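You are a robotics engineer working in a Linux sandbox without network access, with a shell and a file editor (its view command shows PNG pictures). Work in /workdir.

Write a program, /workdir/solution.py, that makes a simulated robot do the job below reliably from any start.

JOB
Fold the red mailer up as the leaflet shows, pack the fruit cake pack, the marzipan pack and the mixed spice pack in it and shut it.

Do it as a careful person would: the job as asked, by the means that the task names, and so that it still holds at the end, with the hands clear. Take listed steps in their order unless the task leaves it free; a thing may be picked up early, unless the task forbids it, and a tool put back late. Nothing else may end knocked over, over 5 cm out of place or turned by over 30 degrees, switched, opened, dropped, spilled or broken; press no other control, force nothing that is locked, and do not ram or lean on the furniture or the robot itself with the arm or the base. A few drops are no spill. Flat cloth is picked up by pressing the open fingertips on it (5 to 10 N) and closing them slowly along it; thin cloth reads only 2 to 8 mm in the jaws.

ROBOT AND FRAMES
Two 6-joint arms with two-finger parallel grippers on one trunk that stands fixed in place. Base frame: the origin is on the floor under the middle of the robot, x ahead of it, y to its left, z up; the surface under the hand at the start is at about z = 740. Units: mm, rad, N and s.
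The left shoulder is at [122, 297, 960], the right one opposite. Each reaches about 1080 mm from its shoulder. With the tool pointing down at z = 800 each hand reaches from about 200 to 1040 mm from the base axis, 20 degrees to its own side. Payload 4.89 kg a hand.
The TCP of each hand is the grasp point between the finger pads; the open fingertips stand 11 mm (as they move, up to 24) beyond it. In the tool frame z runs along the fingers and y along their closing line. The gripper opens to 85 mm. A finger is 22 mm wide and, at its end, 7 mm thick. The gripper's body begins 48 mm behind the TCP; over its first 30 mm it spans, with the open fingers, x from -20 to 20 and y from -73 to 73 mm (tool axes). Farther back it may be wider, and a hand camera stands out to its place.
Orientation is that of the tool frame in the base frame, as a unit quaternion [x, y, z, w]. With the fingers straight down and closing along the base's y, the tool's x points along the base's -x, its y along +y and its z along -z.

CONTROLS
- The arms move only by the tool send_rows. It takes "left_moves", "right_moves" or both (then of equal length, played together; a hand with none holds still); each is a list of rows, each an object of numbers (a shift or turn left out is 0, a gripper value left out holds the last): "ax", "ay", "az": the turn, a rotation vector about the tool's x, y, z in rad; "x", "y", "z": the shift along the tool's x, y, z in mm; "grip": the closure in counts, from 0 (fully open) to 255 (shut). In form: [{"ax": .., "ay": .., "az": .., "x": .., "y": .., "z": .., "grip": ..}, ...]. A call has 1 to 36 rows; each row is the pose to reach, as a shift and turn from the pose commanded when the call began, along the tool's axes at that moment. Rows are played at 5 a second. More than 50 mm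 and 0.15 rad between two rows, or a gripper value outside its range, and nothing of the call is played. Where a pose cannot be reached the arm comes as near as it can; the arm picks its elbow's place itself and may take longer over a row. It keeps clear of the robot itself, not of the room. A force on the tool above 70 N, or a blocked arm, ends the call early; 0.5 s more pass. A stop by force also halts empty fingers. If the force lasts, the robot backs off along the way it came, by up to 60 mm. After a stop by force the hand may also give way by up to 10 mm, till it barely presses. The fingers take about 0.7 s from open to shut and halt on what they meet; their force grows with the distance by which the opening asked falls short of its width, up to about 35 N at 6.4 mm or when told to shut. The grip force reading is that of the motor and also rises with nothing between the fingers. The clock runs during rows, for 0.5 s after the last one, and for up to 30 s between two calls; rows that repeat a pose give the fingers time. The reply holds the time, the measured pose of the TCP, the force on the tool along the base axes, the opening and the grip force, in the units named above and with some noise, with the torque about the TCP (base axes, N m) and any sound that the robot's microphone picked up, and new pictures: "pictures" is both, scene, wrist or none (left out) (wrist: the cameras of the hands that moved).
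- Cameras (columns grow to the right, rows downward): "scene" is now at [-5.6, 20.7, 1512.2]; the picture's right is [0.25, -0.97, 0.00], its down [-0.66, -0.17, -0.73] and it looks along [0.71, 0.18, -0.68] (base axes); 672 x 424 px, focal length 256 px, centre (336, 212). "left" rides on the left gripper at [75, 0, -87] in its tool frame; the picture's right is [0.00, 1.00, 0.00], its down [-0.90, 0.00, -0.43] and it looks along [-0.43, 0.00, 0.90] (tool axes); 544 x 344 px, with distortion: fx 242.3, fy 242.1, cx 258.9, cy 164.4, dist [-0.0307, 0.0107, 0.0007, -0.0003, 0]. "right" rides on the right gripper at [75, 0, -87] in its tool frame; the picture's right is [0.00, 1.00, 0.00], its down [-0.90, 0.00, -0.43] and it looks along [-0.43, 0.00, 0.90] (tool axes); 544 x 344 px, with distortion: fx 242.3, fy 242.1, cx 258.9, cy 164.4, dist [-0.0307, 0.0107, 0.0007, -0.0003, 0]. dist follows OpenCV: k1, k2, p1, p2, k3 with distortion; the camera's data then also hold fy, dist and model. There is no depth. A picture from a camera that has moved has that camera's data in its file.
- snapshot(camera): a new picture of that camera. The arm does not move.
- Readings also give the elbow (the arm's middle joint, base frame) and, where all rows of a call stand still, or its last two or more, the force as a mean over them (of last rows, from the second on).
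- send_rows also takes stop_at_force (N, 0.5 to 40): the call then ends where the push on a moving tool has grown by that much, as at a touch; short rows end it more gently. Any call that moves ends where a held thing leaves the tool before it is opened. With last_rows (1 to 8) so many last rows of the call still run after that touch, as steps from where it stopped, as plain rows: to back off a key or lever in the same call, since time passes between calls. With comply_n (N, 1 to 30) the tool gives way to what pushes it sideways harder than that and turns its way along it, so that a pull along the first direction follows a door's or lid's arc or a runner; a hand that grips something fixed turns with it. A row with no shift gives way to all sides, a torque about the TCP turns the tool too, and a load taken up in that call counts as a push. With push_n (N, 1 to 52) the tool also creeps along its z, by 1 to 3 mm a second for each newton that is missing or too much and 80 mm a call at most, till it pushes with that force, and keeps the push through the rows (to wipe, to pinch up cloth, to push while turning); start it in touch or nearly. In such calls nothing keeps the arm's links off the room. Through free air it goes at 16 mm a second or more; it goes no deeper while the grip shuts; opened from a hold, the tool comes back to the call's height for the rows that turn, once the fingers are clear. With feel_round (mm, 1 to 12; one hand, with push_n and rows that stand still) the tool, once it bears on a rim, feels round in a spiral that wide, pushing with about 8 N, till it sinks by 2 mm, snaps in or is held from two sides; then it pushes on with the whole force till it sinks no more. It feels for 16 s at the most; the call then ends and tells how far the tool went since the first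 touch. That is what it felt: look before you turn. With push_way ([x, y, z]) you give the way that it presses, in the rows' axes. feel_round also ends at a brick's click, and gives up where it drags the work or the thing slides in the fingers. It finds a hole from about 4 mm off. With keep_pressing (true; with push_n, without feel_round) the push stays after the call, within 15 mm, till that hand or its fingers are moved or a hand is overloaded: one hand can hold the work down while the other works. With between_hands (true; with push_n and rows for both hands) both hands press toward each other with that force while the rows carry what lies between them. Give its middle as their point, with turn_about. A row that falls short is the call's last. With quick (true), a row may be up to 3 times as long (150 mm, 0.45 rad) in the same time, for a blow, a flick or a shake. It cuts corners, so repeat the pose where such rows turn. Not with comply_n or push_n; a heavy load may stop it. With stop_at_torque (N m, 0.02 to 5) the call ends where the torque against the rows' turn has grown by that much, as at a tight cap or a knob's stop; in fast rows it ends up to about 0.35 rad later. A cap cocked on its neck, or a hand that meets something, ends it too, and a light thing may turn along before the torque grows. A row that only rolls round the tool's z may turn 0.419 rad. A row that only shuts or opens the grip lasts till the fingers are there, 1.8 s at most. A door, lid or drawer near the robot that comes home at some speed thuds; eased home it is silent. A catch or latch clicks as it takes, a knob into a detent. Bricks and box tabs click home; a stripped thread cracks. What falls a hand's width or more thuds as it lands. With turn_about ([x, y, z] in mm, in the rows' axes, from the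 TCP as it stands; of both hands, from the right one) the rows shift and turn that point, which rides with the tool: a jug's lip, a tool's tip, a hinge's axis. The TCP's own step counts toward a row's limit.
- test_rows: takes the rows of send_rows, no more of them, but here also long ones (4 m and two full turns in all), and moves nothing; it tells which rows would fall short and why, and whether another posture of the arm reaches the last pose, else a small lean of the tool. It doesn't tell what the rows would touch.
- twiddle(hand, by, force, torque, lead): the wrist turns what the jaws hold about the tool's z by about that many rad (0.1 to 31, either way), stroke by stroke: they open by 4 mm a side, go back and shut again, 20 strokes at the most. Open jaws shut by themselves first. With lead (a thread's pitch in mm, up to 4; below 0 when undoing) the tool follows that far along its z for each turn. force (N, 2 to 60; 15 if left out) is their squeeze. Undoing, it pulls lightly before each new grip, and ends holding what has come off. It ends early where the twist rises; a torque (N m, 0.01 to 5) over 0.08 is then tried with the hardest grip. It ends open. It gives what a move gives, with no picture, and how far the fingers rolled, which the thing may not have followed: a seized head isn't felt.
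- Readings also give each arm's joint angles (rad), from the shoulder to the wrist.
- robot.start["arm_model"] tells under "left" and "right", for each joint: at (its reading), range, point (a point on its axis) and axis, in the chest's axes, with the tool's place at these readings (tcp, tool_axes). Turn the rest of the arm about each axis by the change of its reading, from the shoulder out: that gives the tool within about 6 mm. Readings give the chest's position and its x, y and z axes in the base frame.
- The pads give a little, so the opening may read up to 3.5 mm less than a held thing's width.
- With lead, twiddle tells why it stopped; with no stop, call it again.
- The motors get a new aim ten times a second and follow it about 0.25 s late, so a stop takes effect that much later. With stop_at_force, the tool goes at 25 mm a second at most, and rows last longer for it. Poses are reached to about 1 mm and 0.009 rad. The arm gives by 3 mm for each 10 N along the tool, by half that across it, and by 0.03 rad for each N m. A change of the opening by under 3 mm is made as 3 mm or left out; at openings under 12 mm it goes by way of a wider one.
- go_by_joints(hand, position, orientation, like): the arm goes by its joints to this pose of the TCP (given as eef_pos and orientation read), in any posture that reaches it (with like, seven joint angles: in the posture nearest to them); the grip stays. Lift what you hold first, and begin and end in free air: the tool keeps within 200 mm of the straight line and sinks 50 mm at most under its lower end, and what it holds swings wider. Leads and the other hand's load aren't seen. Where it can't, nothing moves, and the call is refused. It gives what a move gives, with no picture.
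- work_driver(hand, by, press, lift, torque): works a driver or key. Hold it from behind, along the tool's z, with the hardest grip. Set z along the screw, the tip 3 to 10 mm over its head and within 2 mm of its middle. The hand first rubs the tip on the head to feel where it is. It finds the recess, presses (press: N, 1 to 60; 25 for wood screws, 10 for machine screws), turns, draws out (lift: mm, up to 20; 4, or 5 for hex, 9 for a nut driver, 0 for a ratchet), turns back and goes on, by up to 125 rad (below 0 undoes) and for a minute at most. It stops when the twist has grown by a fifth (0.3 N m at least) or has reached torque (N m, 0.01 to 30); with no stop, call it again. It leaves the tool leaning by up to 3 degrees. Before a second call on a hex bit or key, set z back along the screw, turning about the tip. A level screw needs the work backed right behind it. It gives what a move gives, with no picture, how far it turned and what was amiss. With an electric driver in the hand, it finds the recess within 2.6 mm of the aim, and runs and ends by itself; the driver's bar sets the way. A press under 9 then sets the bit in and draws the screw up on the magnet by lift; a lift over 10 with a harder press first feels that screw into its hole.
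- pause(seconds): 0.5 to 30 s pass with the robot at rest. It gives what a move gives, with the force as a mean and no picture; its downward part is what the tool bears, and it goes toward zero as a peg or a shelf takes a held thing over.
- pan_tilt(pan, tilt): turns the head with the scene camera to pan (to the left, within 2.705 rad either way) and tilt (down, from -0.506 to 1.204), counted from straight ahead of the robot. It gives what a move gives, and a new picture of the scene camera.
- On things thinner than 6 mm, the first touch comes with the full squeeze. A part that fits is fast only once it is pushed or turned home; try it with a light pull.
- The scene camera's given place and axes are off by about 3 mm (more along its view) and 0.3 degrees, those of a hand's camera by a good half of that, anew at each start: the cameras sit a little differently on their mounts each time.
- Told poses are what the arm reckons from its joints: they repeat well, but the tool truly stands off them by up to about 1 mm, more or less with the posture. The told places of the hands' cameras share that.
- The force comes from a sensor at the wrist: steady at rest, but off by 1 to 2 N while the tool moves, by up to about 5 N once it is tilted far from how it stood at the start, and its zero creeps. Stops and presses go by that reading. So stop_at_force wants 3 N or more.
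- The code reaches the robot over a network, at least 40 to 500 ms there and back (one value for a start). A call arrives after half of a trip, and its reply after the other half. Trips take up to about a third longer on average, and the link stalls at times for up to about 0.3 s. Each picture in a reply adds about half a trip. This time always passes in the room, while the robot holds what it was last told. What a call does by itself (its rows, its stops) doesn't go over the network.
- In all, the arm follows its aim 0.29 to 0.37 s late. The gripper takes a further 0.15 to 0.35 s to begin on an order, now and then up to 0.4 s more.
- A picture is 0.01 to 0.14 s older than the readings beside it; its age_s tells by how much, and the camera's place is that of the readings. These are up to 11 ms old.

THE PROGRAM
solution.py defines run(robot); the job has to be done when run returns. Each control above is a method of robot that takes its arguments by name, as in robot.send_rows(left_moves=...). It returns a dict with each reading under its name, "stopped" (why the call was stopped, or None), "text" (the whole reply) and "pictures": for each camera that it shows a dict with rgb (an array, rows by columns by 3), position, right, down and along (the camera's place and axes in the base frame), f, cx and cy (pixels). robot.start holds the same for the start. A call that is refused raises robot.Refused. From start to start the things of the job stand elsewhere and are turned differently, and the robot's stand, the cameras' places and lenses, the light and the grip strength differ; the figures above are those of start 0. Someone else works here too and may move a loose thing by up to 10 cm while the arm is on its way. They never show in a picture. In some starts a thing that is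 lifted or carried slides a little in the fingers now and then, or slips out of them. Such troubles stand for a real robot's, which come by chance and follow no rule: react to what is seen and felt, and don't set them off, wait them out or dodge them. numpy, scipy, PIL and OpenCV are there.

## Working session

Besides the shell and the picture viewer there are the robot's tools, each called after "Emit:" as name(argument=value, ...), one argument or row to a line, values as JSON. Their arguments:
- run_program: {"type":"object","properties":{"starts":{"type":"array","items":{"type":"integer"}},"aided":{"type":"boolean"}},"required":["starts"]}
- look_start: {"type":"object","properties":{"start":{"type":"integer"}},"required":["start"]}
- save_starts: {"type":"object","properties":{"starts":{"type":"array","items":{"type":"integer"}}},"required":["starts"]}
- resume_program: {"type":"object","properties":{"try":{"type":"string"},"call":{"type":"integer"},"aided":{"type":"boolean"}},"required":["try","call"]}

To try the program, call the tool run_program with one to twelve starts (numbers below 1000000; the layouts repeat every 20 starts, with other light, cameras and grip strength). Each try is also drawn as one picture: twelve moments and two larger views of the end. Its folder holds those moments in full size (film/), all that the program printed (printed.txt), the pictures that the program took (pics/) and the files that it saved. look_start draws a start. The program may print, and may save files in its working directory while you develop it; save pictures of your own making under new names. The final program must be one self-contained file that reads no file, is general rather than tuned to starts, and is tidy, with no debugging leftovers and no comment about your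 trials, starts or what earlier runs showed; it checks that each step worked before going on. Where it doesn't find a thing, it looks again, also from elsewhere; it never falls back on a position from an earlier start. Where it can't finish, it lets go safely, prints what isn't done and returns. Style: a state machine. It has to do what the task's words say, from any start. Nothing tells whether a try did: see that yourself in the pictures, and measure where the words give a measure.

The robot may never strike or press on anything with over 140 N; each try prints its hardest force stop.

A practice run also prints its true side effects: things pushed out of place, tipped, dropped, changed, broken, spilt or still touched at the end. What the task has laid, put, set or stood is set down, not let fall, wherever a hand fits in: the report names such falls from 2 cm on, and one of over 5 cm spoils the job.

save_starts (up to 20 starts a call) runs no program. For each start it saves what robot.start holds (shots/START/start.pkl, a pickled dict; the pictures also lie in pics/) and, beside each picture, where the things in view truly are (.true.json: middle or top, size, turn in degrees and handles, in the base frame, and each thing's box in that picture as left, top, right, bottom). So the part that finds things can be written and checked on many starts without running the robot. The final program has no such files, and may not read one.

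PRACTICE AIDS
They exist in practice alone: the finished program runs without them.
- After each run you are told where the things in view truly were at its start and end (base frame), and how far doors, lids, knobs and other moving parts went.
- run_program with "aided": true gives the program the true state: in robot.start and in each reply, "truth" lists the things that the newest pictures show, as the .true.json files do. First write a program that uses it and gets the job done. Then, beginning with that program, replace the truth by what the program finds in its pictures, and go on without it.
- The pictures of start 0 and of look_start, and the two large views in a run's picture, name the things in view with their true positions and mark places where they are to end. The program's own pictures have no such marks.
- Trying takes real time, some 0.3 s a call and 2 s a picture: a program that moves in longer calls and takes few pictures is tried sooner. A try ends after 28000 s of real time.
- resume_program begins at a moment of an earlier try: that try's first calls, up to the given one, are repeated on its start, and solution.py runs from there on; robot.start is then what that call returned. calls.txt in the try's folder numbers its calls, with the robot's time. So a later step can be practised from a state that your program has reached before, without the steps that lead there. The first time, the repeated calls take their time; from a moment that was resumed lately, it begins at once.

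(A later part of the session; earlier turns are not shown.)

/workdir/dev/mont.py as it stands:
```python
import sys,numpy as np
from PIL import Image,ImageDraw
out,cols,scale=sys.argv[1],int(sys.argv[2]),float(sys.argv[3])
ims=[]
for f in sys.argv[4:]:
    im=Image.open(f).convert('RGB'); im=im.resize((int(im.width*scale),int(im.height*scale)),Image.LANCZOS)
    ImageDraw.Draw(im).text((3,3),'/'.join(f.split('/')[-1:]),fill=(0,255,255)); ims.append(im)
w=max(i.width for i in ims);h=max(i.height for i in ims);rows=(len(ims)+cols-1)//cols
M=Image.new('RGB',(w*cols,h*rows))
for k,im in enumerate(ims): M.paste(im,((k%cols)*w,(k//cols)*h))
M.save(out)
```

Emit:
run_program(
  starts=[110,113,114,115,116,117,118,119,120,130,124,132],
)

```text
start 110: the program ran to its end; ended at 1003 s after 306 calls; force stops 0; side effects: none; picture: runs/063_start110/film.png
truly, at the start (base frame, mm): red mailer middle [735.0, 381.0, 741.0], turned -97.0 degrees; fruit cake pack middle [698.0, 713.0, 755.0], turned 86.0 degrees; red mailer inside top [739.0, 381.0, 743.0], turned -97.0 degrees; marzipan pack middle [806.0, 63.0, 749.0], turned 26.0 degrees; mixed spice pack middle [666.0, 43.0, 750.0], turned -84.0 degrees; red mailer left front ear middle [663.0, 507.0, 741.0], turned to -0.0 degrees (shut 90.0, open 0.0); red mailer front wall middle [648.0, 392.0, 741.0], turned to 0.0 degrees (shut 90.0, open 0.0); red mailer left outer wall middle [750.0, 503.0, 741.0], turned to -0.0 degrees (shut 90.0, open 0.0); red mailer left wall top middle [754.0, 535.0, 741.0], turned to 0.0 degrees (shut 90.0, open 0.0); red mailer left inner wall middle [758.0, 566.0, 741.0], turned to 0.0 degrees (shut 90.0, open 0.0); red mailer right front ear middle [634.0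, 277.0, 741.0], turned to -0.0 degrees (shut 90.0, open 0.0); red mailer left back ear middle [835.0, 485.0, 741.0], turned to 0.0 degrees (shut 90.0, open 0.0); red mailer right outer wall middle [719.0, 260.0, 741.0], turned to -0.0 degrees (shut 90.0, open 0.0); red mailer back wall middle [822.0, 370.0, 741.0], turned to -0.0 degrees (shut 90.0, open 0.0); red mailer right wall top middle [715.0, 227.0, 741.0], turned to 0.0 degrees (shut 90.0, open 0.0); red mailer right inner wall middle [711.0, 196.0, 741.0], turned to 0.0 degrees (shut 90.0, open 0.0)
truly, at the end (base frame, mm): red mailer left wall top middle [681.0, 225.0, 799.0], turned to 92.0 degrees (shut 90.0, open 0.0); red mailer right wall top middle [715.0, 48.0, 799.0], turned to 92.1 degrees (shut 90.0, open 0.0); red mailer left outer wall middle [680.0, 228.0, 771.0], turned to 89.5 degrees (shut 90.0, open 0.0); red mailer left lid wing middle [683.0, 217.0, 776.0], turned to 89.7 degrees (shut 90.0, open 0.0); red mailer right outer wall middle [715.0, 45.0, 771.0], turned to 89.5 degrees (shut 90.0, open 0.0); red mailer right lid wing middle [713.0, 56.0, 776.0], turned to 91.2 degrees (shut 90.0, open 0.0); red mailer left inner wall middle [681.0, 221.0, 771.0], turned to 87.3 degrees (shut 90.0, open 0.0); red mailer right inner wall middle [714.0, 52.0, 771.0], turned to 87.1 degrees (shut 90.0, open 0.0); red mailer lid middle [698.0, 137.0, 797.0], turned to 91.4 degrees (shut 90.0, open 0.0); red mailer back wall middle [755.0, 148.0, 771.0], turned to 90.9 degrees (shut 90.0, open 0.0); red mailer front wall middle [639.0, 125.0, 770.0], turned to 89.3 degrees (shut 90.0, open 0.0)
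truly, parts that move: red mailer left front ear turns from 90 (shut) to 0 (open) degrees: -0 at the start, -42.7 to 160.2 on the way, 89.5 at the end; red mailer front wall turns from 90 (shut) to 0 (open) degrees: 0 at the start, 0 to 150.5 on the way, 89.3 at the end; red mailer left outer wall turns from 90 (shut) to 0 (open) degrees: -0 at the start, -0 to 97.6 on the way, 89.5 at the end; red mailer left wall top turns from 90 (shut) to 0 (open) degrees: 0 at the start, 0 to 94.1 on the way, 92 at the end; red mailer left inner wall turns from 90 (shut) to 0 (open) degrees: 0 at the start, 0 to 131 on the way, 87.3 at the end; red mailer right front ear turns from 90 (shut) to 0 (open) degrees: -0 at the start, -42.7 to 156.3 on the way, 89.5 at the end; red mailer left back ear turns from 90 (shut) to 0 (open) degrees: 0 at the start, -14.6 to 161 on the way, 89.5 at the end; red mailer right outer wall turns from 90 (shut) to 0 (open) degrees: -0 at the start, -0 to 96.6 on the way, 89.5 at the end
The mailer is folded, packed and shut.

start 113: the program ran to its end; ended at 967 s after 325 calls; force stops 0; side effects: none; picture: runs/063_start113/film.png
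truly, at the start (base frame, mm): red mailer middle [792.0, 306.0, 741.0], turned -159.0 degrees; fruit cake pack middle [1033.0, 548.0, 755.0], turned 62.0 degrees; red mailer inside top [793.0, 303.0, 743.0], turned -159.0 degrees; marzipan pack middle [560.0, 98.0, 749.0], turned 39.0 degrees; mixed spice pack middle [696.0, 11.0, 750.0], turned -68.0 degrees; red mailer right front ear middle [652.0, 345.0, 741.0], turned to -0.0 degrees (shut 90.0, open 0.0); red mailer right lid wing middle [758.0, 105.0, 741.0], turned to 0.0 degrees (shut 90.0, open 0.0); red mailer right back ear middle [715.0, 184.0, 741.0], turned to 0.0 degrees (shut 90.0, open 0.0); red mailer right inner wall middle [618.0, 239.0, 741.0], turned to 0.0 degrees (shut 90.0, open 0.0)
truly, at the end (base frame, mm): red mailer left wall top middle [610.0, 297.0, 799.0], turned to 92.6 degrees (shut 90.0, open 0.0); red mailer right wall top middle [644.0, 119.0, 799.0], turned to 92.4 degrees (shut 90.0, open 0.0); red mailer left outer wall middle [610.0, 300.0, 771.0], turned to 89.5 degrees (shut 90.0, open 0.0); red mailer left lid wing middle [612.0, 289.0, 776.0], turned to 88.9 degrees (shut 90.0, open 0.0); red mailer left inner wall middle [611.0, 293.0, 771.0], turned to 86.7 degrees (shut 90.0, open 0.0); red mailer right outer wall middle [644.0, 116.0, 771.0], turned to 89.5 degrees (shut 90.0, open 0.0); red mailer right lid wing middle [643.0, 127.0, 776.0], turned to 88.9 degrees (shut 90.0, open 0.0); red mailer right inner wall middle [643.0, 123.0, 771.0], turned to 86.9 degrees (shut 90.0, open 0.0); red mailer lid middle [628.0, 208.0, 797.0], turned to 91.5 degrees (shut 90.0, open 0.0); red mailer front wall middle [569.0, 197.0, 770.0], turned to 89.3 degrees (shut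 90.0, open 0.0); red mailer back wall middle [685.0, 219.0, 771.0], turned to 90.9 degrees (shut 90.0, open 0.0)
truly, parts that move: red mailer right front ear turns from 90 (shut) to 0 (open) degrees: -0 at the start, -43.7 to 157.3 on the way, 89.5 at the end; red mailer right lid wing turns from 90 (shut) to 0 (open) degrees: 0 at the start, 0 to 152.8 on the way, 88.9 at the end; red mailer right back ear turns from 90 (shut) to 0 (open) degrees: 0 at the start, -9.7 to 157.4 on the way, 89.5 at the end; red mailer right inner wall turns from 90 (shut) to 0 (open) degrees: 0 at the start, 0 to 131 on the way, 86.9 at the end; red mailer lid turns from 90 (shut) to 0 (open) degrees: -0 at the start, -51.8 to 91.5 on the way, 91.5 at the end; red mailer tuck flap turns from 90 (shut) to 0 (open) degrees: -0 at the start, -0 to 108 on the way, 88.1 at the end; red mailer front wall turns from 90 (shut) to 0 (open) degrees: 0 at the start, 0 to 150.8 on the way, 89.3 at the end; red mailer left front ear turns from 90 (shut) to 0 (open) degrees: -0 at the start, -43.7 to 163 on the way, 89.5 at the end
Setback in making room round the mailer: the marzipan pack is not in the fingers
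The mailer is folded, packed and shut.

start 114: the program ran to its end; ended at 962 s after 327 calls; force stops 0; side effects: none; picture: runs/063_start114/film.png
truly, at the start (base frame, mm): red mailer middle [819.0, 316.0, 741.0], turned -151.0 degrees; fruit cake pack middle [909.0, 534.0, 755.0], turned -121.0 degrees; red mailer inside top [821.0, 312.0, 743.0], turned -151.0 degrees; marzipan pack middle [589.0, 142.0, 749.0], turned 91.0 degrees; mixed spice pack middle [695.0, 70.0, 750.0], turned -174.0 degrees; red mailer right front ear middle [676.0, 336.0, 741.0], turned to -0.0 degrees (shut 90.0, open 0.0); red mailer right inner wall middle [655.0, 226.0, 741.0], turned to 0.0 degrees (shut 90.0, open 0.0); red mailer right wall top middle [683.0, 241.0, 741.0], turned to 0.0 degrees (shut 90.0, open 0.0); red mailer right outer wall middle [712.0, 257.0, 741.0], turned to -0.0 degrees (shut 90.0, open 0.0); red mailer right back ear middle [759.0, 184.0, 741.0], turned to 0.0 degrees (shut 90.0, open 0.0); red mailer right lid wing middle [812.0, 112.0, 741.0], turned to 0.0 degrees (shut 90.0, open 0.0); red mailer front wall middle [777.0, 393.0, 741.0], turned to 0.0 degrees (shut 90.0, open 0.0)
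truly, at the end (base frame, mm): red mailer left wall top middle [636.0, 261.0, 799.0], turned to 92.6 degrees (shut 90.0, open 0.0); red mailer right wall top middle [671.0, 84.0, 799.0], turned to 92.2 degrees (shut 90.0, open 0.0); red mailer left outer wall middle [636.0, 264.0, 771.0], turned to 89.5 degrees (shut 90.0, open 0.0); red mailer left lid wing middle [638.0, 253.0, 776.0], turned to 88.9 degrees (shut 90.0, open 0.0); red mailer right outer wall middle [672.0, 80.0, 771.0], turned to 89.5 degrees (shut 90.0, open 0.0); red mailer right lid wing middle [670.0, 92.0, 776.0], turned to 90.8 degrees (shut 90.0, open 0.0); red mailer left inner wall middle [637.0, 257.0, 771.0], turned to 86.7 degrees (shut 90.0, open 0.0); red mailer right inner wall middle [670.0, 87.0, 771.0], turned to 87.1 degrees (shut 90.0, open 0.0); red mailer lid middle [655.0, 172.0, 797.0], turned to 91.5 degrees (shut 90.0, open 0.0); red mailer back wall middle [711.0, 183.0, 771.0], turned to 90.8 degrees (shut 90.0, open 0.0); red mailer front wall middle [596.0, 161.0, 770.0], turned to 89.4 degrees (shut 90.0, open 0.0); mailer leaflet middle [1076.0, -15.0, 873.0], turned -135.0 degrees
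truly, parts that move: red mailer right front ear turns from 90 (shut) to 0 (open) degrees: -0 at the start, -44.9 to 156.3 on the way, 89.5 at the end; red mailer right inner wall turns from 90 (shut) to 0 (open) degrees: 0 at the start, 0 to 130.8 on the way, 87.1 at the end; red mailer right wall top turns from 90 (shut) to 0 (open) degrees: 0 at the start, 0 to 94.5 on the way, 92.2 at the end; red mailer right outer wall turns from 90 (shut) to 0 (open) degrees: -0 at the start, -0.1 to 98.3 on the way, 89.5 at the end; red mailer right back ear turns from 90 (shut) to 0 (open) degrees: 0 at the start, -12.9 to 159.8 on the way, 89.5 at the end; red mailer right lid wing turns from 90 (shut) to 0 (open) degrees: 0 at the start, 0 to 156.7 on the way, 90.8 at the end; red mailer front wall turns from 90 (shut) to 0 (open) degrees: 0 at the start, 0 to 151.1 on the way, 89.4 at the end; red mailer lid turns from 90 (shut) to 0 (open) degrees: -0 at the start, -53.5 to 91.5 on the way, 91.5 at the end
Setback in packing: stopped in row 24 (right hand): the held thing left the tool; the commanded pose is now the measured one
The mailer is folded, packed and shut.

start 115: the program ran to its end; ended at 48 s after 14 calls; force stops 0; side effects: none; picture: runs/063_start115/film.png
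truly, at the start (base frame, mm): red mailer middle [785.0, 315.0, 741.0], turned -105.0 degrees; fruit cake pack middle [1023.0, 483.0, 755.0], turned -63.0 degrees; red mailer inside top [789.0, 314.0, 743.0], turned -105.0 degrees; marzipan pack middle [548.0, 98.0, 749.0], turned -162.0 degrees; mixed spice pack middle [572.0, -119.0, 750.0], turned 132.0 degrees; red mailer left front ear middle [730.0, 449.0, 741.0], turned to -0.0 degrees (shut 90.0, open 0.0); red mailer front wall middle [700.0, 337.0, 741.0], turned to 0.0 degrees (shut 90.0, open 0.0); red mailer right front ear middle [672.0, 224.0, 741.0], turned to -0.0 degrees (shut 90.0, open 0.0); red mailer left outer wall middle [816.0, 433.0, 741.0], turned to -0.0 degrees (shut 90.0, open 0.0); red mailer left wall top middle [824.0, 465.0, 741.0], turned to 0.0 degrees (shut 90.0, open 0.0); red mailer right inner wall middle [738.0, 134.0, 741.0], turned to 0.0 degrees (shut 90.0, open 0.0); red mailer left inner wall middle [832.0, 496.0, 741.0], turned to 0.0 degrees (shut 90.0, open 0.0); red mailer right wall top middle [746.0, 165.0, 741.0], turned to 0.0 degrees (shut 90.0, open 0.0)
truly, at the end (base frame, mm): red mailer middle [785.0, 315.0, 741.0], turned -105.0 degrees; fruit cake pack middle [1093.0, 425.0, 755.0], turned -60.0 degrees; red mailer inside top [789.0, 314.0, 743.0], turned -105.0 degrees; marzipan pack middle [548.0, 98.0, 749.0], turned -162.0 degrees; mixed spice pack middle [572.0, -119.0, 750.0], turned 132.0 degrees; red mailer front wall middle [700.0, 337.0, 741.0], turned to 0.0 degrees (shut 90.0, open 0.0); red mailer right front ear middle [672.0, 224.0, 741.0], turned to -0.0 degrees (shut 90.0, open 0.0); red mailer left front ear middle [730.0, 449.0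, 741.0], turned to -0.0 degrees (shut 90.0, open 0.0); red mailer right outer wall middle [754.0, 196.0, 741.0], turned to -0.0 degrees (shut 90.0, open 0.0); red mailer right wall top middle [746.0, 165.0, 741.0], turned to 0.0 degrees (shut 90.0, open 0.0); red mailer left outer wall middle [816.0, 433.0, 741.0], turned to -0.0 degrees (shut 90.0, open 0.0); red mailer right inner wall middle [738.0, 134.0, 741.0], turned to 0.0 degrees (shut 90.0, open 0.0); red mailer left wall top middle [824.0, 465.0, 741.0], turned to 0.0 degrees (shut 90.0, open 0.0)
truly, parts that move: red mailer left front ear turns from 90 (shut) to 0 (open) degrees: -0 at the start, -0 to -0 on the way, -0 at the end; red mailer front wall turns from 90 (shut) to 0 (open) degrees: 0 at the start, 0 to 0 on the way, 0 at the end; red mailer right front ear turns from 90 (shut) to 0 (open) degrees: -0 at the start, -0 to -0 on the way, -0 at the end; red mailer left outer wall turns from 90 (shut) to 0 (open) degrees: -0 at the start, -0 to -0 on the way, -0 at the end; red mailer left wall top turns from 90 (shut) to 0 (open) degrees: 0 at the start, 0 to 0 on the way, 0 at the end; red mailer right inner wall turns from 90 (shut) to 0 (open) degrees: 0 at the start, 0 to 0 on the way, 0 at the end; red mailer left inner wall turns from 90 (shut) to 0 (open) degrees: 0 at the start, 0 to 0 on the way, 0 at the end; red mailer right wall top turns from 90 (shut) to 0 (open) degrees: 0 at the start, 0 to 0 on the way, 0 at the end
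Setback in making room round the mailer: the fruit cake pack is not in the fingers
Stopped because the fruit cake pack cannot be moved to a free place. Not done: making room round the mailer, drawing the mailer within reach, folding the front wall, moving the mailer to the work spot, folding the back wall, turning the mailer to the front, folding the ears, raising the outer walls, locking the inner walls, folding the lid's wings and tuck flap, packing, shutting the lid.

start 116: the program ran to its end; ended at 930 s after 315 calls; force stops 0; side effects: none; picture: runs/063_start116/film.png
truly, at the start (base frame, mm): red mailer middle [787.0, 350.0, 741.0], turned -76.0 degrees; fruit cake pack middle [763.0, 731.0, 755.0], turned -132.0 degrees; red mailer inside top [791.0, 351.0, 743.0], turned -76.0 degrees; marzipan pack middle [735.0, -83.0, 749.0], turned -39.0 degrees; mixed spice pack middle [820.0, 69.0, 750.0], turned -29.0 degrees; red mailer left front ear middle [674.0, 442.0, 741.0], turned to -0.0 degrees (shut 90.0, open 0.0); red mailer right front ear middle [731.0, 217.0, 741.0], turned to -0.0 degrees (shut 90.0, open 0.0); red mailer left inner wall middle [741.0, 531.0, 741.0], turned to 0.0 degrees (shut 90.0, open 0.0); red mailer front wall middle [702.0, 329.0, 741.0], turned to 0.0 degrees (shut 90.0, open 0.0); red mailer left wall top middle [749.0, 500.0, 741.0], turned to 0.0 degrees (shut 90.0, open 0.0); red mailer left outer wall middle [757.0, 469.0, 741.0], turned to -0.0 degrees (shut 90.0, open 0.0); red mailer right inner wall middle [832.0, 169.0, 741.0], turned to 0.0 degrees (shut 90.0, open 0.0)
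truly, at the end (base frame, mm): red mailer left wall top middle [672.0, 236.0, 799.0], turned to 92.4 degrees (shut 90.0, open 0.0); red mailer right wall top middle [711.0, 60.0, 799.0], turned to 92.0 degrees (shut 90.0, open 0.0); red mailer left outer wall middle [672.0, 239.0, 771.0], turned to 89.5 degrees (shut 90.0, open 0.0); red mailer left lid wing middle [674.0, 228.0, 776.0], turned to 88.9 degrees (shut 90.0, open 0.0); red mailer left inner wall middle [673.0, 232.0, 771.0], turned to 86.9 degrees (shut 90.0, open 0.0); red mailer right outer wall middle [712.0, 56.0, 771.0], turned to 89.5 degrees (shut 90.0, open 0.0); red mailer right lid wing middle [710.0, 67.0, 776.0], turned to 88.9 degrees (shut 90.0, open 0.0); red mailer right inner wall middle [710.0, 63.0, 771.0], turned to 87.3 degrees (shut 90.0, open 0.0); red mailer lid middle [692.0, 148.0, 797.0], turned to 91.4 degrees (shut 90.0, open 0.0); red mailer back wall middle [749.0, 160.0, 771.0], turned to 90.9 degrees (shut 90.0, open 0.0); red mailer front wall middle [634.0, 135.0, 770.0], turned to 89.4 degrees (shut 90.0, open 0.0)
truly, parts that move: red mailer left front ear turns from 90 (shut) to 0 (open) degrees: -0 at the start, -28.1 to 165.5 on the way, 89.5 at the end; red mailer right front ear turns from 90 (shut) to 0 (open) degrees: -0 at the start, -28.1 to 160.2 on the way, 89.5 at the end; red mailer left inner wall turns from 90 (shut) to 0 (open) degrees: 0 at the start, 0 to 129.5 on the way, 86.9 at the end; red mailer front wall turns from 90 (shut) to 0 (open) degrees: 0 at the start, 0 to 147.1 on the way, 89.4 at the end; red mailer left wall top turns from 90 (shut) to 0 (open) degrees: 0 at the start, 0 to 94.5 on the way, 92.4 at the end; red mailer left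 outer wall turns from 90 (shut) to 0 (open) degrees: -0 at the start, -0 to 98.1 on the way, 89.5 at the end; red mailer right inner wall turns from 90 (shut) to 0 (open) degrees: 0 at the start, 0 to 130.7 on the way, 87.3 at the end; red mailer right wall top turns from 90 (shut) to 0 (open) degrees: 0 at the start, 0 to 94.3 on the way, 92 at the end
The mailer is folded, packed and shut.

start 117: the program ran to its end; ended at 954 s after 314 calls; force stops 0; side effects: none; picture: runs/063_start117/film.png
truly, at the start (base frame, mm): red mailer middle [780.0, 336.0, 741.0], turned 151.0 degrees; fruit cake pack middle [736.0, 669.0, 755.0], turned -105.0 degrees; red mailer inside top [778.0, 332.0, 743.0], turned 151.0 degrees; marzipan pack middle [913.0, -13.0, 749.0], turned 43.0 degrees; mixed spice pack middle [751.0, 20.0, 750.0], turned -161.0 degrees; red mailer tuck flap middle [656.0, 110.0, 741.0], turned to -0.0 degrees (shut 90.0, open 0.0); red mailer right inner wall middle [616.0, 426.0, 741.0], turned to 0.0 degrees (shut 90.0, open 0.0); red mailer lid middle [695.0, 183.0, 741.0], turned to -0.0 degrees (shut 90.0, open 0.0); red mailer right lid wing middle [604.0, 232.0, 741.0], turned to 0.0 degrees (shut 90.0, open 0.0); red mailer right wall top middle [644.0, 410.0, 741.0], turned to 0.0 degrees (shut 90.0, open 0.0); red mailer left lid wing middle [785.0, 132.0, 741.0], turned to 0.0 degrees (shut 90.0, open 0.0); red mailer right outer wall middle [672.0, 395.0, 741.0], turned to -0.0 degrees (shut 90.0, open 0.0); red mailer right back ear middle [636.0, 316.0, 741.0], turned to 0.0 degrees (shut 90.0, open 0.0); red mailer right front ear middle [720.0, 468.0, 741.0], turned to -0.0 degrees (shut 90.0, open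 0.0); red mailer back wall middle [737.0, 258.0, 741.0], turned to -0.0 degrees (shut 90.0, open 0.0); red mailer left back ear middle [839.0, 204.0, 741.0], turned to 0.0 degrees (shut 90.0, open 0.0)
truly, at the end (base frame, mm): red mailer left wall top middle [680.0, 226.0, 799.0], turned to 92.7 degrees (shut 90.0, open 0.0); red mailer right wall top middle [715.0, 49.0, 799.0], turned to 92.4 degrees (shut 90.0, open 0.0); red mailer left outer wall middle [679.0, 230.0, 771.0], turned to 89.5 degrees (shut 90.0, open 0.0); red mailer left lid wing middle [681.0, 219.0, 776.0], turned to 88.9 degrees (shut 90.0, open 0.0); red mailer right outer wall middle [715.0, 46.0, 771.0], turned to 89.5 degrees (shut 90.0, open 0.0); red mailer left inner wall middle [680.0, 223.0, 771.0], turned to 86.6 degrees (shut 90.0, open 0.0); red mailer right lid wing middle [714.0, 57.0, 776.0], turned to 89.0 degrees (shut 90.0, open 0.0); red mailer right inner wall middle [714.0, 53.0, 771.0], turned to 86.9 degrees (shut 90.0, open 0.0); red mailer lid middle [698.0, 138.0, 797.0], turned to 91.5 degrees (shut 90.0, open 0.0); red mailer back wall middle [755.0, 149.0, 771.0], turned to 90.8 degrees (shut 90.0, open 0.0); red mailer front wall middle [639.0, 126.0, 770.0], turned to 89.6 degrees (shut 90.0, open 0.0)
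truly, parts that move: red mailer tuck flap turns from 90 (shut) to 0 (open) degrees: -0 at the start, -0 to 111.4 on the way, 88.1 at the end; red mailer right inner wall turns from 90 (shut) to 0 (open) degrees: 0 at the start, 0 to 132.2 on the way, 86.9 at the end; red mailer lid turns from 90 (shut) to 0 (open) degrees: -0 at the start, -52.6 to 91.5 on the way, 91.5 at the end; red mailer right lid wing turns from 90 (shut) to 0 (open) degrees: 0 at the start, 0 to 153.6 on the way, 89 at the end; red mailer right wall top turns from 90 (shut) to 0 (open) degrees: 0 at the start, 0 to 94.4 on the way, 92.4 at the end; red mailer left lid wing turns from 90 (shut) to 0 (open) degrees: 0 at the start, 0 to 152.8 on the way, 88.9 at the end; red mailer right outer wall turns from 90 (shut) to 0 (open) degrees: -0 at the start, -0.1 to 95.4 on the way, 89.5 at the end; red mailer right back ear turns from 90 (shut) to 0 (open) degrees: 0 at the start, -11.2 to 156.9 on the way, 89.5 at the end
Setback in packing: the fruit cake pack is not in the fingers
The mailer is folded, packed and shut.

start 118: the program ran to its end; ended at 1044 s after 313 calls; force stops 0; side effects: none; picture: runs/063_start118/film.png
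truly, at the start (base frame, mm): red mailer middle [794.0, 299.0, 741.0], turned -143.0 degrees; fruit cake pack middle [1037.0, 453.0, 755.0], turned -23.0 degrees; red mailer inside top [797.0, 295.0, 743.0], turned -143.0 degrees; marzipan pack middle [631.0, 27.0, 749.0], turned -56.0 degrees; mixed spice pack middle [760.0, 42.0, 750.0], turned 117.0 degrees; red mailer right front ear middle [649.0, 298.0, 741.0], turned to -0.0 degrees (shut 90.0, open 0.0); red mailer front wall middle [741.0, 369.0, 741.0], turned to 0.0 degrees (shut 90.0, open 0.0); red mailer right outer wall middle [697.0, 225.0, 741.0], turned to -0.0 degrees (shut 90.0, open 0.0); red mailer right wall top middle [671.0, 205.0, 741.0], turned to 0.0 degrees (shut 90.0, open 0.0); red mailer right inner wall middle [646.0, 186.0, 741.0], turned to 0.0 degrees (shut 90.0, open 0.0); red mailer left front ear middle [834.0, 438.0, 741.0], turned to -0.0 degrees (shut 90.0, open 0.0); red mailer right lid wing middle [818.0, 96.0, 741.0], turned to 0.0 degrees (shut 90.0, open 0.0); red mailer right back ear middle [754.0, 159.0, 741.0], turned to 0.0 degrees (shut 90.0, open 0.0); red mailer left outer wall middle [892.0, 373.0, 741.0], turned to -0.0 degrees (shut 90.0, open 0.0); red mailer back wall middle [848.0, 228.0, 741.0], turned to -0.0 degrees (shut 90.0, open 0.0)
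truly, at the end (base frame, mm): red mailer left wall top middle [646.0, 256.0, 799.0], turned to 92.5 degrees (shut 90.0, open 0.0); red mailer right wall top middle [681.0, 79.0, 799.0], turned to 92.6 degrees (shut 90.0, open 0.0); red mailer left outer wall middle [645.0, 259.0, 771.0], turned to 89.5 degrees (shut 90.0, open 0.0); red mailer left lid wing middle [648.0, 248.0, 776.0], turned to 89.8 degrees (shut 90.0, open 0.0); red mailer left inner wall middle [647.0, 252.0, 771.0], turned to 86.8 degrees (shut 90.0, open 0.0); red mailer right outer wall middle [682.0, 76.0, 771.0], turned to 89.5 degrees (shut 90.0, open 0.0); red mailer right lid wing middle [680.0, 87.0, 776.0], turned to 88.9 degrees (shut 90.0, open 0.0); red mailer right inner wall middle [680.0, 83.0, 771.0], turned to 86.7 degrees (shut 90.0, open 0.0); red mailer lid middle [664.0, 168.0, 797.0], turned to 91.5 degrees (shut 90.0, open 0.0); red mailer back wall middle [721.0, 179.0, 771.0], turned to 90.8 degrees (shut 90.0, open 0.0); red mailer front wall middle [605.0, 156.0, 770.0], turned to 89.5 degrees (shut 90.0, open 0.0); mailer leaflet middle [1072.0, -22.0, 873.0], turned -133.0 degrees
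truly, parts that move: red mailer right front ear turns from 90 (shut) to 0 (open) degrees: -0 at the start, -43.7 to 158.8 on the way, 89.5 at the end; red mailer front wall turns from 90 (shut) to 0 (open) degrees: 0 at the start, 0 to 150.8 on the way, 89.5 at the end; red mailer right outer wall turns from 90 (shut) to 0 (open) degrees: -0 at the start, -0.1 to 96 on the way, 89.5 at the end; red mailer right wall top turns from 90 (shut) to 0 (open) degrees: 0 at the start, 0 to 94.7 on the way, 92.6 at the end; red mailer right inner wall turns from 90 (shut) to 0 (open) degrees: 0 at the start, 0 to 131 on the way, 86.7 at the end; red mailer left front ear turns from 90 (shut) to 0 (open) degrees: -0 at the start, -43.7 to 162.7 on the way, 89.5 at the end; red mailer right lid wing turns from 90 (shut) to 0 (open) degrees: 0 at the start, 0 to 151.4 on the way, 88.9 at the end; red mailer right back ear turns from 90 (shut) to 0 (open) degrees: 0 at the start, -9.1 to 156 on the way, 89.5 at the end
The mailer is folded, packed and shut.

start 119: the program ran to its end; ended at 999 s after 314 calls; force stops 1, the hardest at 70 N; side effects: none; picture: runs/063_start119/film.png
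truly, at the start (base frame, mm): red mailer middle [719.0, 222.0, 741.0], turned -71.0 degrees; fruit cake pack middle [822.0, 714.0, 755.0], turned 179.0 degrees; red mailer inside top [723.0, 223.0, 743.0], turned -71.0 degrees; marzipan pack middle [919.0, 52.0, 749.0], turned 20.0 degrees; mixed spice pack middle [663.0, -5.0, 750.0], turned -107.0 degrees; red mailer left inner wall middle [659.0, 398.0, 741.0], turned to 0.0 degrees (shut 90.0, open 0.0); red mailer left wall top middle [669.0, 368.0, 741.0], turned to 0.0 degrees (shut 90.0, open 0.0); red mailer left front ear middle [599.0, 304.0, 741.0], turned to -0.0 degrees (shut 90.0, open 0.0); red mailer left outer wall middle [679.0, 338.0, 741.0], turned to -0.0 degrees (shut 90.0, open 0.0); red mailer right front ear middle [674.0, 84.0, 741.0], turned to -0.0 degrees (shut 90.0, open 0.0); red mailer left back ear middle [764.0, 359.0, 741.0], turned to 0.0 degrees (shut 90.0, open 0.0); red mailer right inner wall middle [779.0, 45.0, 741.0], turned to 0.0 degrees (shut 90.0, open 0.0); red mailer right wall top middle [769.0, 75.0, 741.0], turned to 0.0 degrees (shut 90.0, open 0.0); red mailer right outer wall middle [758.0, 106.0, 741.0], turned to -0.0 degrees (shut 90.0, open 0.0); red mailer front wall middle [636.0, 193.0, 741.0], turned to 0.0 degrees (shut 90.0, open 0.0)
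truly, at the end (base frame, mm): red mailer left wall top middle [673.0, 236.0, 799.0], turned to 92.7 degrees (shut 90.0, open 0.0); red mailer right wall top middle [710.0, 59.0, 799.0], turned to 92.0 degrees (shut 90.0, open 0.0); red mailer left outer wall middle [672.0, 239.0, 771.0], turned to 89.5 degrees (shut 90.0, open 0.0); red mailer left lid wing middle [675.0, 228.0, 776.0], turned to 89.1 degrees (shut 90.0, open 0.0); red mailer right outer wall middle [711.0, 56.0, 771.0], turned to 89.5 degrees (shut 90.0, open 0.0); red mailer right lid wing middle [709.0, 67.0, 776.0], turned to 89.7 degrees (shut 90.0, open 0.0); red mailer left inner wall middle [674.0, 232.0, 771.0], turned to 86.6 degrees (shut 90.0, open 0.0); red mailer right inner wall middle [709.0, 63.0, 771.0], turned to 87.3 degrees (shut 90.0, open 0.0); red mailer lid middle [692.0, 148.0, 797.0], turned to 91.5 degrees (shut 90.0, open 0.0); red mailer back wall middle [749.0, 159.0, 771.0], turned to 90.8 degrees (shut 90.0, open 0.0); red mailer front wall middle [633.0, 135.0, 770.0], turned to 89.4 degrees (shut 90.0, open 0.0)
truly, parts that move: red mailer left inner wall turns from 90 (shut) to 0 (open) degrees: 0 at the start, 0 to 130 on the way, 86.6 at the end; red mailer left wall top turns from 90 (shut) to 0 (open) degrees: 0 at the start, 0 to 94.6 on the way, 92.7 at the end; red mailer left front ear turns from 90 (shut) to 0 (open) degrees: -0 at the start, -27.9 to 162.5 on the way, 89.5 at the end; red mailer left outer wall turns from 90 (shut) to 0 (open) degrees: -0 at the start, -0.1 to 96.2 on the way, 89.5 at the end; red mailer right front ear turns from 90 (shut) to 0 (open) degrees: -0 at the start, -27.9 to 157.7 on the way, 89.5 at the end; red mailer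 left back ear turns from 90 (shut) to 0 (open) degrees: 0 at the start, -11.7 to 159.2 on the way, 89.5 at the end; red mailer right inner wall turns from 90 (shut) to 0 (open) degrees: 0 at the start, 0 to 131.6 on the way, 87.3 at the end; red mailer right wall top turns from 90 (shut) to 0 (open) degrees: 0 at the start, -0.1 to 94.1 on the way, 92 at the end
Setback in folding the front wall: stopped in row 3 (right hand): the force on the tool passed its limit at 70 N (the readings are from after the stop); the commanded pose is now the measured one
The mailer is folded, packed and shut.

start 120: the program ran to its end; ended at 1050 s after 337 calls; force stops 1, the hardest at 70 N; side effects: none; picture: runs/063_start120/film.png
truly, at the start (base frame, mm): red mailer middle [795.0, 277.0, 741.0], turned -21.0 degrees; fruit cake pack middle [1062.0, 586.0, 755.0], turned -169.0 degrees; red mailer inside top [796.0, 281.0, 743.0], turned -21.0 degrees; marzipan pack middle [595.0, 86.0, 749.0], turned -151.0 degrees; mixed spice pack middle [807.0, 27.0, 750.0], turned -136.0 degrees; red mailer left inner wall middle [620.0, 344.0, 741.0], turned to -0.0 degrees (shut 90.0, open 0.0); red mailer left back ear middle [717.0, 400.0, 741.0], turned to 0.0 degrees (shut 90.0, open 0.0); red mailer left wall top middle [650.0, 332.0, 741.0], turned to -0.0 degrees (shut 90.0, open 0.0); red mailer left lid wing middle [760.0, 478.0, 741.0], turned to 0.0 degrees (shut 90.0, open 0.0); red mailer left outer wall middle [680.0, 321.0, 741.0], turned to -0.0 degrees (shut 90.0, open 0.0); red mailer left front ear middle [655.0, 237.0, 741.0], turned to -0.0 degrees (shut 90.0, open 0.0); red mailer back wall middle [826.0, 360.0, 741.0], turned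 to -0.0 degrees (shut 90.0, open 0.0); red mailer lid middle [857.0, 440.0, 741.0], turned to -0.0 degrees (shut 90.0, open 0.0); red mailer tuck flap middle [886.0, 518.0, 741.0], turned to -0.0 degrees (shut 90.0, open 0.0); red mailer front wall middle [763.0, 195.0, 741.0], turned to 0.0 degrees (shut 90.0, open 0.0)
truly, at the end (base frame, mm): red mailer left wall top middle [636.0, 276.0, 799.0], turned to 92.6 degrees (shut 90.0, open 0.0); red mailer right wall top middle [671.0, 99.0, 799.0], turned to 91.3 degrees (shut 90.0, open 0.0); red mailer left outer wall middle [635.0, 279.0, 771.0], turned to 89.5 degrees (shut 90.0, open 0.0); red mailer left lid wing middle [638.0, 268.0, 776.0], turned to 88.9 degrees (shut 90.0, open 0.0); red mailer right outer wall middle [671.0, 95.0, 771.0], turned to 89.5 degrees (shut 90.0, open 0.0); red mailer right lid wing middle [669.0, 106.0, 776.0], turned to 88.9 degrees (shut 90.0, open 0.0); red mailer left inner wall middle [636.0, 272.0, 771.0], turned to 86.7 degrees (shut 90.0, open 0.0); red mailer right inner wall middle [670.0, 102.0, 771.0], turned to 88.0 degrees (shut 90.0, open 0.0); red mailer lid middle [654.0, 187.0, 797.0], turned to 91.5 degrees (shut 90.0, open 0.0); red mailer back wall middle [711.0, 198.0, 771.0], turned to 90.8 degrees (shut 90.0, open 0.0); red mailer front wall middle [595.0, 176.0, 770.0], turned to 89.4 degrees (shut 90.0, open 0.0); mailer leaflet middle [1065.0, -24.0, 873.0], turned -137.0 degrees
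truly, parts that move: red mailer left inner wall turns from 90 (shut) to 0 (open) degrees: -0 at the start, -0.6 to 132 on the way, 86.7 at the end; red mailer left back ear turns from 90 (shut) to 0 (open) degrees: 0 at the start, -1 to 160 on the way, 89.5 at the end; red mailer left wall top turns from 90 (shut) to 0 (open) degrees: -0 at the start, -0.6 to 94.4 on the way, 92.6 at the end; red mailer left lid wing turns from 90 (shut) to 0 (open) degrees: 0 at the start, -1.2 to 152.4 on the way, 88.9 at the end; red mailer left outer wall turns from 90 (shut) to 0 (open) degrees: -0 at the start, -0.1 to 96.6 on the way, 89.5 at the end; red mailer left front ear turns from 90 (shut) to 0 (open) degrees: -0 at the start, -30.6 to 162.6 on the way, 89.5 at the end; red mailer back wall turns from 90 (shut) to 0 (open) degrees: -0 at the start, -0 to 130 on the way, 90.8 at the end; red mailer lid turns from 90 (shut) to 0 (open) degrees: -0 at the start, -38.1 to 91.5 on the way, 91.5 at the end
Setback in folding the back wall: stopped in row 34 (left hand): the force on the tool passed its limit at 70 N (the readings are from after the stop); the commanded pose is now the measured one
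The mailer is folded, packed and shut.

start 130: the program ran to its end; ended at 944 s after 326 calls; force stops 0; side effects: none; picture: runs/063_start130/film.png
truly, at the start (base frame, mm): red mailer middle [735.0, 381.0, 741.0], turned -97.0 degrees; fruit cake pack middle [698.0, 713.0, 755.0], turned 86.0 degrees; red mailer inside top [739.0, 381.0, 743.0], turned -97.0 degrees; marzipan pack middle [806.0, 63.0, 749.0], turned 26.0 degrees; mixed spice pack middle [666.0, 43.0, 750.0], turned -84.0 degrees; red mailer right inner wall middle [711.0, 196.0, 741.0], turned to 0.0 degrees (shut 90.0, open 0.0); red mailer front wall middle [648.0, 392.0, 741.0], turned to 0.0 degrees (shut 90.0, open 0.0); red mailer left front ear middle [663.0, 507.0, 741.0], turned to -0.0 degrees (shut 90.0, open 0.0); red mailer right front ear middle [634.0, 277.0, 741.0], turned to -0.0 degrees (shut 90.0, open 0.0); red mailer right wall top middle [715.0, 227.0, 741.0], turned to 0.0 degrees (shut 90.0, open 0.0); red mailer right outer wall middle [719.0, 260.0, 741.0], turned to -0.0 degrees (shut 90.0, open 0.0); red mailer left outer wall middle [750.0, 503.0, 741.0], turned to -0.0 degrees (shut 90.0, open 0.0); red mailer right back ear middle [806.0, 255.0, 741.0], turned to 0.0 degrees (shut 90.0, open 0.0); red mailer left wall top middle [754.0, 535.0, 741.0], turned to 0.0 degrees (shut 90.0, open 0.0); red mailer left inner wall middle [758.0, 566.0, 741.0], turned to 0.0 degrees (shut 90.0, open 0.0)
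truly, at the end (base frame, mm): red mailer left wall top middle [673.0, 236.0, 799.0], turned to 92.6 degrees (shut 90.0, open 0.0); red mailer right wall top middle [708.0, 59.0, 799.0], turned to 92.3 degrees (shut 90.0, open 0.0); red mailer left outer wall middle [672.0, 239.0, 771.0], turned to 89.5 degrees (shut 90.0, open 0.0); red mailer left lid wing middle [675.0, 228.0, 776.0], turned to 88.9 degrees (shut 90.0, open 0.0); red mailer right outer wall middle [708.0, 56.0, 771.0], turned to 89.5 degrees (shut 90.0, open 0.0); red mailer left inner wall middle [674.0, 232.0, 771.0], turned to 86.7 degrees (shut 90.0, open 0.0); red mailer right lid wing middle [707.0, 67.0, 776.0], turned to 89.9 degrees (shut 90.0, open 0.0); red mailer right inner wall middle [707.0, 63.0, 771.0], turned to 87.0 degrees (shut 90.0, open 0.0); red mailer lid middle [691.0, 147.0, 797.0], turned to 91.5 degrees (shut 90.0, open 0.0); red mailer back wall middle [748.0, 159.0, 771.0], turned to 90.8 degrees (shut 90.0, open 0.0); red mailer front wall middle [632.0, 136.0, 770.0], turned to 89.6 degrees (shut 90.0, open 0.0)
truly, parts that move: red mailer right inner wall turns from 90 (shut) to 0 (open) degrees: 0 at the start, 0 to 130.6 on the way, 87 at the end; red mailer front wall turns from 90 (shut) to 0 (open) degrees: 0 at the start, 0 to 142.5 on the way, 89.6 at the end; red mailer left front ear turns from 90 (shut) to 0 (open) degrees: -0 at the start, -16.9 to 163.6 on the way, 89.5 at the end; red mailer right front ear turns from 90 (shut) to 0 (open) degrees: -0 at the start, -16.9 to 158.9 on the way, 89.5 at the end; red mailer right wall top turns from 90 (shut) to 0 (open) degrees: 0 at the start, 0 to 94.5 on the way, 92.3 at the end; red mailer right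 outer wall turns from 90 (shut) to 0 (open) degrees: -0 at the start, -0.2 to 96.5 on the way, 89.5 at the end; red mailer left outer wall turns from 90 (shut) to 0 (open) degrees: -0 at the start, -0 to 96.8 on the way, 89.5 at the end; red mailer right back ear turns from 90 (shut) to 0 (open) degrees: 0 at the start, -10.8 to 156.8 on the way, 89.5 at the end
Setback in packing: stopped in row 10 (left hand): the held thing left the tool; the commanded pose is now the measured one
Setback in packing: stopped in row 10 (left hand): the held thing left the tool; the commanded pose is now the measured one
The mailer is folded, packed and shut.

start 124: the program ran to its end; ended at 979 s after 317 calls; force stops 0; side effects: none; picture: runs/063_start124/film.png
truly, at the start (base frame, mm): red mailer middle [912.0, 280.0, 741.0], turned 106.0 degrees; fruit cake pack middle [794.0, 687.0, 755.0], turned -163.0 degrees; red mailer inside top [909.0, 279.0, 743.0], turned 106.0 degrees; marzipan pack middle [899.0, -90.0, 749.0], turned -139.0 degrees; mixed spice pack middle [812.0, -54.0, 750.0], turned 17.0 degrees; red mailer right lid wing middle [715.0, 332.0, 741.0], turned to 0.0 degrees (shut 90.0, open 0.0); red mailer tuck flap middle [665.0, 211.0, 741.0], turned to -0.0 degrees (shut 90.0, open 0.0); red mailer left lid wing middle [771.0, 133.0, 741.0], turned to 0.0 degrees (shut 90.0, open 0.0); red mailer right back ear middle [798.0, 368.0, 741.0], turned to 0.0 degrees (shut 90.0, open 0.0); red mailer lid middle [744.0, 233.0, 741.0], turned to -0.0 degrees (shut 90.0, open 0.0); red mailer left back ear middle [860.0, 145.0, 741.0], turned to 0.0 degrees (shut 90.0, open 0.0)
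truly, at the end (base frame, mm): red mailer left wall top middle [721.0, 219.0, 799.0], turned to 92.5 degrees (shut 90.0, open 0.0); red mailer right wall top middle [754.0, 42.0, 799.0], turned to 92.7 degrees (shut 90.0, open 0.0); red mailer left outer wall middle [720.0, 223.0, 771.0], turned to 89.5 degrees (shut 90.0, open 0.0); red mailer left lid wing middle [723.0, 212.0, 776.0], turned to 88.9 degrees (shut 90.0, open 0.0); red mailer left inner wall middle [722.0, 216.0, 771.0], turned to 86.7 degrees (shut 90.0, open 0.0); red mailer right outer wall middle [755.0, 39.0, 771.0], turned to 89.5 degrees (shut 90.0, open 0.0); red mailer right lid wing middle [753.0, 50.0, 776.0], turned to 89.2 degrees (shut 90.0, open 0.0); red mailer right inner wall middle [753.0, 46.0, 771.0], turned to 86.6 degrees (shut 90.0, open 0.0); red mailer lid middle [738.0, 131.0, 797.0], turned to 91.5 degrees (shut 90.0, open 0.0); red mailer back wall middle [795.0, 141.0, 771.0], turned to 90.8 degrees (shut 90.0, open 0.0); red mailer front wall middle [679.0, 120.0, 770.0], turned to 89.4 degrees (shut 90.0, open 0.0)
truly, parts that move: red mailer right lid wing turns from 90 (shut) to 0 (open) degrees: 0 at the start, 0 to 154 on the way, 89.2 at the end; red mailer tuck flap turns from 90 (shut) to 0 (open) degrees: -0 at the start, -0 to 113.3 on the way, 88.1 at the end; red mailer left lid wing turns from 90 (shut) to 0 (open) degrees: 0 at the start, -0.2 to 152.4 on the way, 88.9 at the end; red mailer right back ear turns from 90 (shut) to 0 (open) degrees: 0 at the start, -9.8 to 157.5 on the way, 89.5 at the end; red mailer lid turns from 90 (shut) to 0 (open) degrees: -0 at the start, -51.4 to 91.5 on the way, 91.5 at the end; red mailer left back ear turns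 from 90 (shut) to 0 (open) degrees: 0 at the start, -9.8 to 159.7 on the way, 89.5 at the end; red mailer right inner wall turns from 90 (shut) to 0 (open) degrees: 0 at the start, 0 to 130.5 on the way, 86.6 at the end; red mailer right wall top turns from 90 (shut) to 0 (open) degrees: 0 at the start, 0 to 94.6 on the way, 92.7 at the end
The mailer is folded, packed and shut.

start 132: the program ran to its end; ended at 920 s after 302 calls; force stops 0; side effects: none; picture: runs/063_start132/film.png
truly, at the start (base frame, mm): red mailer middle [774.0, 317.0, 741.0], turned -96.0 degrees; fruit cake pack middle [832.0, 610.0, 755.0], turned -155.0 degrees; red mailer inside top [778.0, 316.0, 743.0], turned -96.0 degrees; marzipan pack middle [702.0, -6.0, 749.0], turned 88.0 degrees; mixed spice pack middle [840.0, -66.0, 750.0], turned 47.0 degrees; red mailer left front ear middle [700.0, 441.0, 741.0], turned to -0.0 degrees (shut 90.0, open 0.0); red mailer front wall middle [687.0, 326.0, 741.0], turned to 0.0 degrees (shut 90.0, open 0.0); red mailer left outer wall middle [787.0, 439.0, 741.0], turned to -0.0 degrees (shut 90.0, open 0.0); red mailer left wall top middle [790.0, 471.0, 741.0], turned to 0.0 degrees (shut 90.0, open 0.0); red mailer left inner wall middle [793.0, 502.0, 741.0], turned to 0.0 degrees (shut 90.0, open 0.0); red mailer right front ear middle [676.0, 210.0, 741.0], turned to -0.0 degrees (shut 90.0, open 0.0); red mailer right inner wall middle [755.0, 131.0, 741.0], turned to 0.0 degrees (shut 90.0, open 0.0); red mailer right wall top middle [758.0, 163.0, 741.0], turned to 0.0 degrees (shut 90.0, open 0.0); red mailer right outer wall middle [762.0, 195.0, 741.0], turned to -0.0 degrees (shut 90.0, open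 0.0); red mailer left back ear middle [872.0, 423.0, 741.0], turned to 0.0 degrees (shut 90.0, open 0.0)
truly, at the end (base frame, mm): red mailer left wall top middle [675.0, 230.0, 799.0], turned to 92.6 degrees (shut 90.0, open 0.0); red mailer right wall top middle [710.0, 53.0, 799.0], turned to 92.3 degrees (shut 90.0, open 0.0); red mailer left outer wall middle [674.0, 233.0, 771.0], turned to 89.5 degrees (shut 90.0, open 0.0); red mailer left lid wing middle [676.0, 223.0, 776.0], turned to 88.9 degrees (shut 90.0, open 0.0); red mailer right outer wall middle [710.0, 50.0, 771.0], turned to 89.5 degrees (shut 90.0, open 0.0); red mailer right lid wing middle [709.0, 61.0, 776.0], turned to 89.0 degrees (shut 90.0, open 0.0); red mailer left inner wall middle [675.0, 226.0, 771.0], turned to 86.7 degrees (shut 90.0, open 0.0); red mailer right inner wall middle [709.0, 57.0, 771.0], turned to 87.0 degrees (shut 90.0, open 0.0); red mailer lid middle [693.0, 142.0, 797.0], turned to 91.5 degrees (shut 90.0, open 0.0); red mailer back wall middle [750.0, 153.0, 771.0], turned to 90.8 degrees (shut 90.0, open 0.0); red mailer front wall middle [634.0, 130.0, 770.0], turned to 89.5 degrees (shut 90.0, open 0.0)
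truly, parts that move: red mailer left front ear turns from 90 (shut) to 0 (open) degrees: -0 at the start, -26 to 163.2 on the way, 89.5 at the end; red mailer front wall turns from 90 (shut) to 0 (open) degrees: 0 at the start, 0 to 145.7 on the way, 89.5 at the end; red mailer left outer wall turns from 90 (shut) to 0 (open) degrees: -0 at the start, -0.1 to 96.8 on the way, 89.5 at the end; red mailer left wall top turns from 90 (shut) to 0 (open) degrees: 0 at the start, -0.1 to 94.6 on the way, 92.6 at the end; red mailer left inner wall turns from 90 (shut) to 0 (open) degrees: 0 at the start, 0 to 130.8 on the way, 86.7 at the end; red mailer right front ear turns from 90 (shut) to 0 (open) degrees: -0 at the start, -26 to 156.6 on the way, 89.5 at the end; red mailer right inner wall turns from 90 (shut) to 0 (open) degrees: 0 at the start, -0.1 to 130 on the way, 87 at the end; red mailer right wall top turns from 90 (shut) to 0 (open) degrees: 0 at the start, -0.1 to 94.3 on the way, 92.3 at the end
The mailer is folded, packed and shut.
```

```bash
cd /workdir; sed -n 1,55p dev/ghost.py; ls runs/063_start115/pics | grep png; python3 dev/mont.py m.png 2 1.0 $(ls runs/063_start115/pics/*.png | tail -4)
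```

```text
"""Kinematic dry run of the whole job on a saved start: reach, arm-arm, walls."""
import sys,glob,json,pickle,time
for _f in sorted(glob.glob('/workdir/src/*.py')): exec(compile(open(_f).read(),_f,'exec'))
np.set_printoptions(precision=0,suppress=True,linewidth=200)
def caller(k=4):
    f=sys._getframe(2); n=[]
    while f:
        if any(k in f.f_code.co_filename for k in('e_fold','f_pack','g_lid','d_cell','h_job')): n.append(f.f_code.co_name)
        f=f.f_back
    return '/'.join(n[::-1][1:k])
class Ghost:
    class Refused(Exception): pass
    def __init__(s,k):
        s.start=st=pickle.load(open(f'/workdir/shots/{k}/start.pkl','rb')); s.t=0; s.calls=0; s.pics=0; s.worst={}
        r=Rig(s); s.arm=r.arm; s.p=dict(r.aim); s.q={h:s.arm[h].zero.copy() for h in HANDS}; s.w={h:85. for h in HANDS}; s.job=None
    def low(s,key,v):
        if v<s.worst.get(key,(1e9,))[0]: s.worst[key]=(v,caller())
    def links(s,h):
        p,R,P,X=s.arm[h].forward(s.q[h]); n=X[1]*(1 if (P[1]-P[0])@X[1]>0 else -1)
        L=[(P[1],P[2]+n*138,58),(P[2],P[3],45),(P[3]-n*30,P[4],42),(P[4]-unit(P[5]-P[4])*45,P[5],42),(P[5]-R[:,2]*55,p-R[:,2]*110,42),(p+R@vec(85,0,-100),p+R@vec(60,0,-100),22),(p+R@vec(0,55,-60),p+R@vec(0,-55,-60),18)]
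        t=np.linspace(0,1,7)[:,None]
        return np.vstack([a+t*(b-a) for a,b,r in L]),np.repeat([r for a,b,r in L],7)
    def reply(s,text=''):
        r=dict(stopped=None,text=text,pictures={})
        for h in HANDS:
            r[h+'_eef_pos']=s.p[h].tcp; r[h+'_orientation']=Rotation.from_matrix(s.p[h].axes).as_quat(); r[h+'_ft_force']=[0,0,0]; r[h+'_finger_force']=6
            r[h+'_gripper_width']=s.w[h]+(2.3 if 'take' in caller(9) else 0)
        return r
    def pause(s,seconds): s.t+=seconds; return s.reply()
    def send_rows(s,left_moves=None,right_moves=None,pictures=None,push_n=None,push_way=None,**kw):
        mv={h:r for h,r in(('left',left_moves),('right',right_moves)) if r}; p0=dict(s.p); n=len(next(iter(mv.values()))); s.t+=n*.2+.8; s.calls+=1; s.pics+=bool(pictures)
        for i in range(n):
            for h in mv:
                r=mv[h][i]; R=p0[h].axes@Rotation.from_rotvec([r['ax'],r['ay'],r['az']]).as_matrix(); new=Pose(p0[h].tcp+p0[h].axes@[r['x'],r['y'],r['z']]+TIP*R[:,2],R)
                assert np.linalg.norm(new.tcp-s.p[h].tcp)<50 and np.linalg.norm(turn_between(s.p[h].axes,R))<.15,caller()
                s.p[h]=new
                if 'grip' in r: s.w[h]=85*(1-r['grip']/255)
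                if i%2 and i<n-1: continue
                q=s.arm[h].solve(new)
                if q is None: s.low(h+' UNREACH',-1); continue
                if abs(q[-1]-s.q[h][-1])>2: s.low(h+' WRAP',-1)
                s.q[h]=q; s.low(h+' elbow',q[2]*100); s.low(h+' j6',(3.054-abs(q[-1]))*100); s.low(h+' foot',np.linalg.norm((new.wrist-s.arm[h].foot)[:2]))
            if i%2 and i<n-1: continue
            (A,a),(B,b)=s.links('left'),s.links('right'); s.low(('tuck ' if 'fold_tuck' in caller() else '')+'arms',(np.linalg.norm(A[:,None]-B[None],axis=-1)-a[:,None]-b[None]).min())
            for h,P,r in(('left',A,a),('right',B,b)):
                s.low(h+' wall',(s.wall[1]-P[:,:2]@s.wall[0]-r).min()); s.low(h+' leaf',(np.linalg.norm(P[:,None]-s.leaf[None],axis=-1).min(1)-r).min())
        return s.reply('click' if push_n==52 else '')
find_pack=lambda *a,**k: None
class GJob(Job):
    def observe(s,hands=HANDS):
        s.look({h:s.lookout(h) for h in hands}); s.box=s.box.folded(s.expected); s.expected={}; return []
    def measure(s,v,anywhere=False): return True
    def spot_pack(s,name,views,near=None):
        if name not in s.packs: t=s.T[name]; s.packs[name]=Pack(name,(*t['centre'][:2],740),t['yaw'])
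        return True
000_left.png
000_right.png
000_scene.png
001_left.png
001_right.png
001_scene.png
006_left.png
017_left.png
017_right.png
017_scene.png
```

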